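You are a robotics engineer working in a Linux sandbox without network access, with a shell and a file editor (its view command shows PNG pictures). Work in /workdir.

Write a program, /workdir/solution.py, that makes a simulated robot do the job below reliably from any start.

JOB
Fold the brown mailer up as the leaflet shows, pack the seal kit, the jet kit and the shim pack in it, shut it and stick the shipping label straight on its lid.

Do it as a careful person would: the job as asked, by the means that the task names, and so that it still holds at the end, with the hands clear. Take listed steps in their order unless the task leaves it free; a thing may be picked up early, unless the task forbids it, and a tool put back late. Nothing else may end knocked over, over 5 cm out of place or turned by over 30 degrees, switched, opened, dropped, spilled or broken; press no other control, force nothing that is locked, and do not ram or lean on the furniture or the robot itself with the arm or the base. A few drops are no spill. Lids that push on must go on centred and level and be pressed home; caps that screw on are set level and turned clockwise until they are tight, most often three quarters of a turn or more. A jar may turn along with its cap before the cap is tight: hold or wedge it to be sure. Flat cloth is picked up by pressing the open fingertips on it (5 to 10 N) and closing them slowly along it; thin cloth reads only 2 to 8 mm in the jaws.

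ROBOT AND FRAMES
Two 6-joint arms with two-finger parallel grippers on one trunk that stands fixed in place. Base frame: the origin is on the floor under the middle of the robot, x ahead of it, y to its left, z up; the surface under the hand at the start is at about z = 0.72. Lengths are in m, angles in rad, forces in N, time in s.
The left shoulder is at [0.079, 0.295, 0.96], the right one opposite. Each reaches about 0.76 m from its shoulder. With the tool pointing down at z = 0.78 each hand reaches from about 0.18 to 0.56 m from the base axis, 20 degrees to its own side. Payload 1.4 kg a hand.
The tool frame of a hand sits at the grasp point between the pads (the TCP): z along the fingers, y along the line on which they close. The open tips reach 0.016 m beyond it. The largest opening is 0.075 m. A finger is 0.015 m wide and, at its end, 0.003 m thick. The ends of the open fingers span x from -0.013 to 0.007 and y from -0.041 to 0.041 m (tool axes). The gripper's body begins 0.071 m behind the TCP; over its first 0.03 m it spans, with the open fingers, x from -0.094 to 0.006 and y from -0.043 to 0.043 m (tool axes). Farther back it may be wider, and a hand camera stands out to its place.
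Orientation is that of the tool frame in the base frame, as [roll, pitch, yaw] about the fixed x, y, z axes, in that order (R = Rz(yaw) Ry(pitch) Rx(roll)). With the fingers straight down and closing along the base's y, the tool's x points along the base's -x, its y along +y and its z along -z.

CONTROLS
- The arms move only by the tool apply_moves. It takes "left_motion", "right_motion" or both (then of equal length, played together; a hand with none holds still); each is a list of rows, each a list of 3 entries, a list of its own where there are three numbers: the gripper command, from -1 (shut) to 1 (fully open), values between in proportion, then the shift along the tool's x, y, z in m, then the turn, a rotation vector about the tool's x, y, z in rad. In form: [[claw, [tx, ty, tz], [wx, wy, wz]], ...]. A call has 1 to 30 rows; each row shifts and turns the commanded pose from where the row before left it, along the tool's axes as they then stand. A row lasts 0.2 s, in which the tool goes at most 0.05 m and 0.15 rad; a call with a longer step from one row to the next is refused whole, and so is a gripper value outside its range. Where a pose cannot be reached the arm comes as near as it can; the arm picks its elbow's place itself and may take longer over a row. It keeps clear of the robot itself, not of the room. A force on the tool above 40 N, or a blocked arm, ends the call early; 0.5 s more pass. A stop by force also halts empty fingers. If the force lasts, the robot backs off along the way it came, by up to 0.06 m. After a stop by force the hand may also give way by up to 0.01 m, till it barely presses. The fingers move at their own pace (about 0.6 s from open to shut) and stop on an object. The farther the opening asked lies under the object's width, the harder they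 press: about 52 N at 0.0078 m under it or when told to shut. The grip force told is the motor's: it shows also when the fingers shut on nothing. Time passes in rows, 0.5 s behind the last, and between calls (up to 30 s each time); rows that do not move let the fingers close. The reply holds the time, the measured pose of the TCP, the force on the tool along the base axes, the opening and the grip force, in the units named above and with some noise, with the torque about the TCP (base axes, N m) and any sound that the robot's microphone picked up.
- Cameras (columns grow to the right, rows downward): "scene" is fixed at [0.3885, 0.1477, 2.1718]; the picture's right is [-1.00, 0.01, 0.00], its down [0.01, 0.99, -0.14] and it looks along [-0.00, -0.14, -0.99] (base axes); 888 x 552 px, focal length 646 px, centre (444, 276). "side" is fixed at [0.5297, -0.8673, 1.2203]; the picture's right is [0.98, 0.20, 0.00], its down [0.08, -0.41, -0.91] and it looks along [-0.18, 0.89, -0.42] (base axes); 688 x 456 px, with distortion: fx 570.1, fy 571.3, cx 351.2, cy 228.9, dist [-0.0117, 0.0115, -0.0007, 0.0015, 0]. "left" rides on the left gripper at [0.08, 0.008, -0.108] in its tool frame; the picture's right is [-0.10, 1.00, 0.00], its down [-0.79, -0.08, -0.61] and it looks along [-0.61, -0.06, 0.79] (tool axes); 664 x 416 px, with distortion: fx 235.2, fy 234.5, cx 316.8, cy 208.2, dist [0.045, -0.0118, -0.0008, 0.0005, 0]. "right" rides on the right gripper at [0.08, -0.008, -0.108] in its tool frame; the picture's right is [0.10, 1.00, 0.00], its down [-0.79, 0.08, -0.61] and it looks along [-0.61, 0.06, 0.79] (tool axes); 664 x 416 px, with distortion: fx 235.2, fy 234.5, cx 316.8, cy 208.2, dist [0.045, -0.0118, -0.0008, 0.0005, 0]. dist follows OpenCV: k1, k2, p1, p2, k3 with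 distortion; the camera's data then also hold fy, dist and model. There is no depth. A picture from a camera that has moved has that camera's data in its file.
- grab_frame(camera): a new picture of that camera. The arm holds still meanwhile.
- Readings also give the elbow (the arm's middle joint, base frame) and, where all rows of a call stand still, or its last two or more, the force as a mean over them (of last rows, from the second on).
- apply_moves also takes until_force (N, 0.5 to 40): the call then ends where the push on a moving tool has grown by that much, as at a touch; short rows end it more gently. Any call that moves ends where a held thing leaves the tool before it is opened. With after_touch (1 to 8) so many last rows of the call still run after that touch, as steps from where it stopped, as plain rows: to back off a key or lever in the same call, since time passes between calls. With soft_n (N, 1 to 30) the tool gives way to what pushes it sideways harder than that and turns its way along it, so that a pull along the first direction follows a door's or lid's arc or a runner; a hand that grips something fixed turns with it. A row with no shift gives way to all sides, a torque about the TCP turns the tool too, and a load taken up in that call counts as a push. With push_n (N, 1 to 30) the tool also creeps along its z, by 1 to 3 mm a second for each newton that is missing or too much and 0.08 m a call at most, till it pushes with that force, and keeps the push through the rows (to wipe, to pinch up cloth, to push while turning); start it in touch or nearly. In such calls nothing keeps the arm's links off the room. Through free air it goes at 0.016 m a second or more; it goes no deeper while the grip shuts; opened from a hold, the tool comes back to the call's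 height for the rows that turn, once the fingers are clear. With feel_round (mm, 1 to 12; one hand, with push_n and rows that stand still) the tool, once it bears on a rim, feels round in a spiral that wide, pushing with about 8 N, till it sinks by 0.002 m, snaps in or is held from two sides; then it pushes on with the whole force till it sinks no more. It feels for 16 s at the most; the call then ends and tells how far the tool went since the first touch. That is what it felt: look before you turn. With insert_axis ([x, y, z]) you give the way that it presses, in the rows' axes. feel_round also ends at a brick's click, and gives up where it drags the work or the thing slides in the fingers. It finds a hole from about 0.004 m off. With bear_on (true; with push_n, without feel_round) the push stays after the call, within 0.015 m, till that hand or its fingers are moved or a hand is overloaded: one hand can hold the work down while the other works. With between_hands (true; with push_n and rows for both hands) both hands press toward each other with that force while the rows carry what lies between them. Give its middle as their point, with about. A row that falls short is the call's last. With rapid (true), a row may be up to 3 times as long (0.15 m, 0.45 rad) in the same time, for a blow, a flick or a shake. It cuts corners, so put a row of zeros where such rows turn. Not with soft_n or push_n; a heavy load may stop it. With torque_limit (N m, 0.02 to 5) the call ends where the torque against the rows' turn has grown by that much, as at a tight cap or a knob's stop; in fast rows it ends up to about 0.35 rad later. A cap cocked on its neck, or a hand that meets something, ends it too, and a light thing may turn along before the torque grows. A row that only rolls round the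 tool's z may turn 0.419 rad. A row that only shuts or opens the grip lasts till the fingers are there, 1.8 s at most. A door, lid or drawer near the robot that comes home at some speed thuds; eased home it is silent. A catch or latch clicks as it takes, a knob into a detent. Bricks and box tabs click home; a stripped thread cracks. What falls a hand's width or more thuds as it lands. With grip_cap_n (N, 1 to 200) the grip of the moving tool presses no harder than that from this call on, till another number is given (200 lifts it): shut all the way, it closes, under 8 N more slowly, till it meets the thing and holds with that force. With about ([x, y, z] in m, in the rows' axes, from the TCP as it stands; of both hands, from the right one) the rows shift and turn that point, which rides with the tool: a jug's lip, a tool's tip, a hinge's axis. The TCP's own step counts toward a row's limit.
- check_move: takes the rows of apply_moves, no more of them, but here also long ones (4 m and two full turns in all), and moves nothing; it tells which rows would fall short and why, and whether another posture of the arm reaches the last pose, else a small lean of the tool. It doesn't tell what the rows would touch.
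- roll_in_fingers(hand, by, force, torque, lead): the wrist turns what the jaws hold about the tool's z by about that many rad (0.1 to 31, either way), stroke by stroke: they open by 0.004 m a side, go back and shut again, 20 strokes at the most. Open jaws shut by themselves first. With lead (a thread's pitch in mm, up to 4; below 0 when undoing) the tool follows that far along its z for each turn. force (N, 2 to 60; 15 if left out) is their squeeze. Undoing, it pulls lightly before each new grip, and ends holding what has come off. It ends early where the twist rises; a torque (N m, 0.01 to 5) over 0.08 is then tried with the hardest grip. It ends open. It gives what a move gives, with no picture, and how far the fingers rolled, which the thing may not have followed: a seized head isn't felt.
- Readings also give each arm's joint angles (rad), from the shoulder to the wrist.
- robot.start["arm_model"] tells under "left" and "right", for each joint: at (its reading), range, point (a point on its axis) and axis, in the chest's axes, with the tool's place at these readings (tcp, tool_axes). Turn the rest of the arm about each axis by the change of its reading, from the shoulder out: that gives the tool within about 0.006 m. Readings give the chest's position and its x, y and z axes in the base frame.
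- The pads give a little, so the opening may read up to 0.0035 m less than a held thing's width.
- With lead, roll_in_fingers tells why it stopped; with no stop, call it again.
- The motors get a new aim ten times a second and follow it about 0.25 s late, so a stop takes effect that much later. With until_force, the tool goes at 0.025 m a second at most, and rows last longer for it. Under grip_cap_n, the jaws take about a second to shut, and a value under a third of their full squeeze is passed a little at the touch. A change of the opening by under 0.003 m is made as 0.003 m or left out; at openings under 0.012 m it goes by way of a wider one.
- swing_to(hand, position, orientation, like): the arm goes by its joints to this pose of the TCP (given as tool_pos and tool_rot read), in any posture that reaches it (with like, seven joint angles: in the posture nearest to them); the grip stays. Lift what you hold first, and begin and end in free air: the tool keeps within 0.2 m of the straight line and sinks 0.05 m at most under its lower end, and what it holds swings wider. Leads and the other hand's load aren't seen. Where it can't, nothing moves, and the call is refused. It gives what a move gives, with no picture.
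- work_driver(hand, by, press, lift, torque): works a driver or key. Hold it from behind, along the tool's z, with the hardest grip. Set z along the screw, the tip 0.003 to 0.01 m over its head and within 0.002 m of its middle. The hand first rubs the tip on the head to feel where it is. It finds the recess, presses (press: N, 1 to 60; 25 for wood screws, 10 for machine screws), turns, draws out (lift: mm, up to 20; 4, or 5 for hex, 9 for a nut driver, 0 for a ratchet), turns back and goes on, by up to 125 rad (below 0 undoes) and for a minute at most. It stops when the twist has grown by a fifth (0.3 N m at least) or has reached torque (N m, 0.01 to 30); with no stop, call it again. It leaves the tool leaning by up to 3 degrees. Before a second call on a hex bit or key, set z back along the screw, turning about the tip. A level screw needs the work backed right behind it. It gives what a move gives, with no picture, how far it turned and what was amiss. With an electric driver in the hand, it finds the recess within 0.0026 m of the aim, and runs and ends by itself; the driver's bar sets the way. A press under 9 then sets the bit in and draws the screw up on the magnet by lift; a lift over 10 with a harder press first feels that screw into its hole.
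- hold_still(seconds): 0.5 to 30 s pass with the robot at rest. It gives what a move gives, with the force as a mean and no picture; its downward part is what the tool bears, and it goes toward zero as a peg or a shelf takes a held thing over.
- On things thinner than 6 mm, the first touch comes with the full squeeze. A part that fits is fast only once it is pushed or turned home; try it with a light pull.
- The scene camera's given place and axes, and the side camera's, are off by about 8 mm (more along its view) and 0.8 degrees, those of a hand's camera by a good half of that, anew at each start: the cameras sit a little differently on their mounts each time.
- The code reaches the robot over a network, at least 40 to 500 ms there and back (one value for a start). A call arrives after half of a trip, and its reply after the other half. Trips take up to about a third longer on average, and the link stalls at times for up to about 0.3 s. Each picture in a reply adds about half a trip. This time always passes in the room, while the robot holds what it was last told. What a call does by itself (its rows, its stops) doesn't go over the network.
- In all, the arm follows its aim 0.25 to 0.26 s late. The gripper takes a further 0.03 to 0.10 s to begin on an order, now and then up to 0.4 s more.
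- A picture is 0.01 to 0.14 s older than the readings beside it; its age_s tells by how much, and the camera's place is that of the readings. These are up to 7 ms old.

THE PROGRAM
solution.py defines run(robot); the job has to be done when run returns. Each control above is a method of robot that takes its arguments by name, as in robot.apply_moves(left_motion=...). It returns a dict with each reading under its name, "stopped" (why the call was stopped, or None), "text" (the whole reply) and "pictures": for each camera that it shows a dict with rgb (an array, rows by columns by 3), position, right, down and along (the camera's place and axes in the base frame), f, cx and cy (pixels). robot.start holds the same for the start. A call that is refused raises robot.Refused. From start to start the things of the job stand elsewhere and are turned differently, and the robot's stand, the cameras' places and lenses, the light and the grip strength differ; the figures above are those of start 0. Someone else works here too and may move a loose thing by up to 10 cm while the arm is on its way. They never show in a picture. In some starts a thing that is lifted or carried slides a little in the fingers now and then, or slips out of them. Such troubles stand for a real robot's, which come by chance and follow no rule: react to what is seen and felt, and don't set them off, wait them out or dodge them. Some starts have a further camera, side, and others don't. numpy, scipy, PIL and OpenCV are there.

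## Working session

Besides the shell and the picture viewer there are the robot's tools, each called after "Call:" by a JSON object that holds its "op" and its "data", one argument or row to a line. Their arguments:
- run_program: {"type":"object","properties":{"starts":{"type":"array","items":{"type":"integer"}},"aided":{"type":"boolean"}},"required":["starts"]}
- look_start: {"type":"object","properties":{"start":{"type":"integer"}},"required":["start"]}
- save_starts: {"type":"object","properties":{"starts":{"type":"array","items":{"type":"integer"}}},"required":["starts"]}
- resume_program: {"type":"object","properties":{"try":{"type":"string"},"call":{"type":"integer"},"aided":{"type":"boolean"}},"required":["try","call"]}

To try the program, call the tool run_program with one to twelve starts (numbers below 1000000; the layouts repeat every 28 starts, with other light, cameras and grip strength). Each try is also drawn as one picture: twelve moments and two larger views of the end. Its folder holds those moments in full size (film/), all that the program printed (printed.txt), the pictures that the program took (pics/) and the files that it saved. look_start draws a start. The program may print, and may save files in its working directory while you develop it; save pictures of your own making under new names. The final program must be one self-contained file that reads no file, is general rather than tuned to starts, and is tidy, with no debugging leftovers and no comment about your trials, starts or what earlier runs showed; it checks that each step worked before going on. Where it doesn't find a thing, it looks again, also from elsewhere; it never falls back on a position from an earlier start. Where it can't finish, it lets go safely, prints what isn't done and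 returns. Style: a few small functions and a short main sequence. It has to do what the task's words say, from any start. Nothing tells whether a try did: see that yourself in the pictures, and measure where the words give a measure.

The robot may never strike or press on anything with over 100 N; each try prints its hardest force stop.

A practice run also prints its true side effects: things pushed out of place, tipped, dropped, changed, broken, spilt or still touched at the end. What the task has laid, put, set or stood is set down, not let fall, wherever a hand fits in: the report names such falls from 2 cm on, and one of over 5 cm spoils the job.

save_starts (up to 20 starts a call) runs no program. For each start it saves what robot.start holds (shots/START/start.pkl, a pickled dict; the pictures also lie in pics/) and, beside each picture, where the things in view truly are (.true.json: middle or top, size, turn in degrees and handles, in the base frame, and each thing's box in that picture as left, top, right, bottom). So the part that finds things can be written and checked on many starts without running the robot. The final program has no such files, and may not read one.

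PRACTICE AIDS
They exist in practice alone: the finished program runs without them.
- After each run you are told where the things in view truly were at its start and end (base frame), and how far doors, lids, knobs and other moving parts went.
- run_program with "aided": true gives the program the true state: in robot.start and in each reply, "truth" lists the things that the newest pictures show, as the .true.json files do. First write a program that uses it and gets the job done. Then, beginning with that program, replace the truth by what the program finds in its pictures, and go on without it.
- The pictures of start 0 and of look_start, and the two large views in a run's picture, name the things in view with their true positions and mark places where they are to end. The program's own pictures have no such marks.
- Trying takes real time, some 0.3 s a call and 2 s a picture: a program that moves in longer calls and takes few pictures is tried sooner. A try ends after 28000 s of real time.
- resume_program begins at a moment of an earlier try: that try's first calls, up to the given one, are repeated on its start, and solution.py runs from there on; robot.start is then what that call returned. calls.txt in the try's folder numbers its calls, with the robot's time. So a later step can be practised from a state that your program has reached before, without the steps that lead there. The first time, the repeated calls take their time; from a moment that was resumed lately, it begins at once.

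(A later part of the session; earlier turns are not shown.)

```bash
cd /workdir; wc -l src/*.py; ls runs | tail -20
```

```text
  174 src/a_geo.py
  135 src/b_arm.py
  163 src/c_see.py
   90 src/d_find.py
  191 src/e_bot.py
  175 src/f_prepare.py
  352 src/g_fold.py
  274 src/h_finish.py
 1554 total
075_start18
075_start23
075_start24
075_start25
075_start3
076_start18
076_start24
076_start3
077_start13
077_start18
077_start24
077_start3
078_start24
079_start13
079_start18
079_start23
079_start24
079_start25
079_start3
080_start24
```

```bash
cd /workdir; cat src/a_geo.py src/b_arm.py
```

```text
"""Fold a mailer from its flat blank, pack three kits in it, shut it and label it.

Places on the mailer are given in its own frame: u to the right, v to the back (the lid's side),
z up from the table. A side s is +1 (right) or -1 (left). Angles are in degrees.
"""
import re
from contextlib import suppress
from dataclasses import dataclass, replace

import cv2
import numpy as np
from scipy.spatial.transform import Rotation

TABLE = .72
TIP = .016                                  # the fingertips lie this far beyond the TCP
OPEN = .075
STIFFNESS = np.array([80, 80, 80, 10, 10, 10.])   # of the joints, N m / rad
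SAG = np.radians([0, .068, .09, .26, .65, 0])     # of the links, which the motors do not read, rad / N m
WEIGHTS = np.array([14.4, 9.6, 4.6, 3.9, 6.9])    # of the links from the upper arm out, N
JOINTS = [0, 1, 3, 4, 5, 6]                 # the readings that belong to real joints
HAND = {1: 'right', -1: 'left'}
U, V, Z = np.eye(3)
DOWN = np.diag([-1., 1, -1])
WORLD = (0, 0, 0)
FREE = 35                                   # how far a hand in free air may be turned from what is asked
SQUARE = -90                                # the mailer's yaw when its front faces the robot


class GiveUp(Exception):
    """A step cannot be done."""


class Upset(Exception):
    """A move was cut short or a grip missed: back off, look and try again."""


# ---------------------------------------------------------------- geometry

def sin(a):
    return np.sin(np.radians(a))


def cos(a):
    return np.cos(np.radians(a))


def wrap(a, period=360):
    return (a + period / 2) % period - period / 2


def turn(vector):
    return cv2.Rodrigues(np.array(vector, float))[0]


def turn_vector(R):
    return Rotation.from_matrix(R).as_rotvec()


def rx(a):
    return turn(U * np.radians(a))


def ry(a):
    return turn(V * np.radians(a))


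def rz(a):
    return turn(Z * np.radians(a))


def frame(pose):
    """Origin and axes of a pose (x, y, yaw) on the table."""
    return np.array([pose[0], pose[1], TABLE]), rz(pose[2])


def place(points, pose):
    origin, axes = frame(pose)
    return origin + np.asarray(points) @ axes.T


def rectangle(u0, u1, v0, v1, z=0.):
    return np.array([(u0, v0, z), (u1, v0, z), (u1, v1, z), (u0, v1, z)])


def shoulder(s):
    return np.array([.06, -s * .3])


def across(s, out=0, front=0):
    """The jaws close along u and the hand's back points along v. It leans out to its own side and to the front."""
    return ry(s * out) @ rx(front) @ rz(90) @ DOWN


def along(s, out=0, front=0, yaw=0):
    """The jaws close along v and the hand's back points to the middle, less yaw."""
    return rx(front) @ ry(s * out) @ rz(90 + s * (90 - yaw)) @ DOWN


def heading(direction, lean, tilt=0):
    """The hand's back and its fingers' lean point in that direction; tilt leans it to the right of that."""
    return rz(direction - 90) @ across(1, tilt, lean)


def level(pitch):
    """The fingers point along x, this far below the level, one above the other."""
    return ry(pitch - 90) @ rz(90) @ DOWN


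# ---------------------------------------------------------------- the blank

def make_panels():
    """name: (parent, direction across the crease, place of the crease, outline on the flat blank)"""
    def whole(half):
        return half + [(-u, v) for u, v in half[::-1]]
    panels = {
        'base': (None, U, 0, whole([(.1035, -.0615), (.1035, .0615)])),
        'front wall': ('base', -V, .0615, whole([(.1, -.1325), (.1, -.0615)])),
        'back wall': ('base', V, .0615, whole([(.1, .0615), (.1, .1326)])),
        'lid': ('back wall', V, .1326, whole([(.0915, .1326), (.0915, .2515)])),
        'tuck': ('lid', V, .2515,
                 whole([(.0873, .2515), (.0873, .298), (.085, .307), (.079, .3135), (.069, .316)]))}
    ear = [(.1, .0645), (.158, .0645), (.158, .116), (.134, .13), (.1, .13)]
    inner = [(.2505, .0195), (.2535, .022), (.2535, .043), (.2505, .0455), (.2505, .056), (.181, .0595)]
    wing = [(.0915, .1345), (.11, .1405), (.125, .15), (.141, .167), (.154, .187), (.154, .223), (.0915, .2435)]
    for s, side in HAND.items():
        for name, parent, crease, outline in [
                ('front ear', 'front wall', .1, [(u, -v) for u, v in ear[::-1]]),
                ('back ear', 'back wall', .1, ear),
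                ('outer wall', 'base', .1035, rectangle(.1035, .1743, -.0625, .0625)[:, :2]),
                ('wall top', side + ' outer wall', .1743, rectangle(.1743, .181, -.0595, .0595)[:, :2]),
                ('inner wall', side + ' wall top', .181, [(u, -v) for u, v in inner[::-1]] + inner),
                ('wing', 'lid', .0915, wing)]:
            panels[f'{side} {name}'] = (parent, s * U, crease, [(s * u, v) for u, v in outline][::s])
    return {name: (*p[:3], np.array([(u, v, 0) for u, v in p[3]])) for name, p in panels.items()}


PANELS = make_panels()
HALF = .00135                               # half the card's thickness
LID_TOP = .0725


def panel_frames(folds):
    """Turn and shift of each panel, in the mailer's frame, with the creases at these angles."""
    rocked = rx(-folds.get('base', 0))      # the blank may have rocked back onto its lid
    frames = {'base': (rocked, Z * HALF + (V - rocked @ V) * .0615)}
    for name, (parent, out, crease, _) in list(PANELS.items())[1:]:
        R, t = frames[parent]
        T = turn(np.radians(folds.get(name, 0)) * np.array([out[1], -out[0], 0]))
        frames[name] = R @ T, t + R @ (out - T @ out) * crease
    return frames


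def on_panel(name, folds, u, v, z=0):
    R, t = panel_frames(folds)[name]
    return t + R @ [u, v, z]


def outlines(folds):
    return [t + PANELS[name][3] @ R.T for name, (R, t) in panel_frames(folds).items()]


def make_rim():
    """Points along the panels' edges: panel number, place, direction."""
    rim = []
    for i, (*_, outline) in enumerate(PANELS.values()):
        for a, b in zip(outline, np.roll(outline, -1, 0)):
            length = np.linalg.norm(b - a)
            rim += [(i, a + (b - a) * d / length, (b - a) / length) for d in np.arange(.004, length - .003, .006)]
    return [np.array(column) for column in zip(*rim)]


RIM_PANEL, RIM_POINT, RIM_WAY = make_rim()


# ---------------------------------------------------------------- arms

@dataclass
class Way:
    """A waypoint of the fingertips, and the force with which the tool is to push there."""
    tip: np.ndarray
    R: np.ndarray
    gap: float
    force: np.ndarray
    contact: np.ndarray     # where that force acts: from the fingertips, in the tool's axes
    rows: int               # the least number of rows on the way there
    pace: float             # the longest step of a row
    give: float             # how far the tool may be turned from R where the arm cannot do better

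    def seen_from(self, pose):
        origin, axes = frame(pose)
        return replace(self, tip=origin + axes @ self.tip, R=axes @ self.R, force=axes @ self.force)

    def shifted(self, shift, **changes):
        return replace(self, tip=self.tip + shift, **changes)


def at(tip, R, gap=OPEN, finger=None, force=(0, 0, 0), rows=1, pace=.035, grip=None, palm=0, give=8):
    """A waypoint. With finger (a direction), tip places the finger on that side; grip overrides the gap told."""
    y = 0 if finger is None else np.sign(R[:, 1] @ finger) * gap / 2
    return Way(np.array(tip, float) - R[:, 1] * y, R, gap if grip is None else grip, np.array(force, float),
               np.array([0, y, -palm]), rows, pace, give)


class Arm:
    """Kinematics of one arm, and what it was last told."""

    def __init__(self, start, name):
        model, chest = start['arm_model'][name], np.array(start['chest position'])
        self.name = name
        self.zero = np.array(model['at'])[JOINTS]
        self.range = np.array(model['range'])[JOINTS] + [.03, -.03]
        self.points = np.array(model['point'])[JOINTS] + chest
        self.axes = np.array(model['axis'])[JOINTS]
        self.axes /= np.linalg.norm(self.axes, axis=1)[:, None]
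        self.tcp = np.array(model['tcp']) + chest
        self.tool = Rotation.from_matrix(np.array(model['tool_axes']).T).as_matrix()
        self.offset = np.zeros(6)           # true joint angles less their readings, without the sag
        self.shift = np.zeros(3)            # true place of the shoulder less the model's
        self.gap = OPEN
        self.reset(start)

    def reset(self, reply):
        """Take the readings for the command."""
        self.q = self.told = self.read(reply)
        self.force, self.contact = np.zeros(3), np.zeros(3)

    def read(self, reply):
        return np.array(reply[self.name + '_joint angles'])[JOINTS]

    def chain(self, q):
        """The TCP, the tool's axes, and a point and the axis of each joint."""
        R, t, points, axes = np.eye(3), np.zeros(3), [], []
        for point, axis, angle in zip(self.points, self.axes, q - self.zero):
            points.append(R @ point + t)
            axes.append(R @ axis)
            T = turn(axis * angle)
            t, R = t + R @ (point - T @ point), R @ T
        return R @ self.tcp + t, R @ self.tool, np.array(points), np.array(axes)

    def sag(self, q):
        p, R, points, axes = self.chain(q)
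        middles = np.vstack([(points[1:4] + points[2:5]) / 2, points[5], p + R @ [-.03, 0, -.09]])
        levers = np.einsum('jki,ji->jk', middles - points[:, None], np.cross(-Z, axes))
        return SAG * (np.triu(levers, -1) @ WEIGHTS)

    def tip(self, q):
        """Where the point between the fingertips truly is at these readings, and the tool's axes."""
        p, R = self.chain(q + self.offset + self.sag(q))[:2]
        return p + self.shift + R[:, 2] * TIP, R

    def solve(self, tip, R, q, give):
        """The readings near q that put the fingertips there, turned no more than give from R; None if there are none."""
        def step(J):
            return np.linalg.solve(J.T @ J + 3e-5 * np.eye(6), J.T @ np.r_[miss, .04 * twist])

        for i in range(40):
            if i % 4 == 0:
                bend = self.offset + self.sag(q)
            p, R0, points, axes = self.chain(q + bend)
            p = p + R0[:, 2] * TIP
            miss, twist = tip - self.shift - p, turn_vector(R @ R0.T)
            J = np.vstack([np.cross(axes, p - points).T, .04 * axes.T])
            change = step(J)
            change = step(J * (np.where(change > 0, self.range[:, 1] - q, q - self.range[:, 0]) > 1e-6))
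            if np.abs(change).max() < 3e-4:
                break
            q = np.clip(q + change * min(1, .3 / np.abs(change).max()), *self.range.T)
        return q if np.linalg.norm(miss) < give / 2500 and np.linalg.norm(twist) < np.radians(give) else None

    def loaded(self, q, force, contact):
        """The command that makes the soft joints, standing at q, push with this force at that point of the tool."""
        p, R, points, axes = self.chain(q + self.offset)
        return q + np.cross(axes, p + R @ (contact + TIP * Z) - points) @ force / STIFFNESS

    def plan(self, ways):
        """Rows of (posture, command, gap, force, contact, number of the waypoint) that lead through these waypoints."""
        q, told, force, contact, plan = self.q, self.told, self.force, self.contact, []
        tip, R = self.tip(q)
        for number, way in enumerate(ways):
            twist = turn_vector(R.T @ way.R)
            n = int(np.ceil(max(way.rows, np.linalg.norm(way.tip - tip) / way.pace, np.linalg.norm(twist) / .13,
                                np.linalg.norm((way.force - force) * [1, 1, .4]) / 4)))
            for share in np.arange(1, n + 1) / n:
                q = self.solve(tip + (way.tip - tip) * share, R @ turn(twist * share), q, way.give if share == 1 else FREE)
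                if q is None:
                    raise Upset(f'the {self.name} hand cannot reach')
                load = force + (way.force - force) * share, contact + (way.contact - contact) * share
                command = self.loaded(q, *load)
                shift, spin = self.step(told, command)
                m = int(max(np.linalg.norm(shift) / .046, np.linalg.norm(spin) / .14)) + 1
                plan += [(q, told + (command - told) * j / m, way.gap, *load, number) for j in range(1, m + 1)]
                told = command
            tip, R, force, contact = way.tip, way.R, way.force, way.contact
        return plan

    def step(self, q0, q1):
        (p0, R0), (p1, R1) = self.chain(q0)[:2], self.chain(q1)[:2]
        return R0.T @ (p1 - p0), turn_vector(R0.T @ R1)

    def rows(self, plan):
        """The plan as rows for apply_moves; from here on the arm counts as told so."""
        rows = []
        for row in plan:
            shift, spin = self.step(self.told, row[1])
            self.q, self.told, self.gap, self.force, self.contact, _ = row
            rows.append([float(2 * self.gap / OPEN - 1), shift.tolist(), spin.tolist()])
        return rows
```

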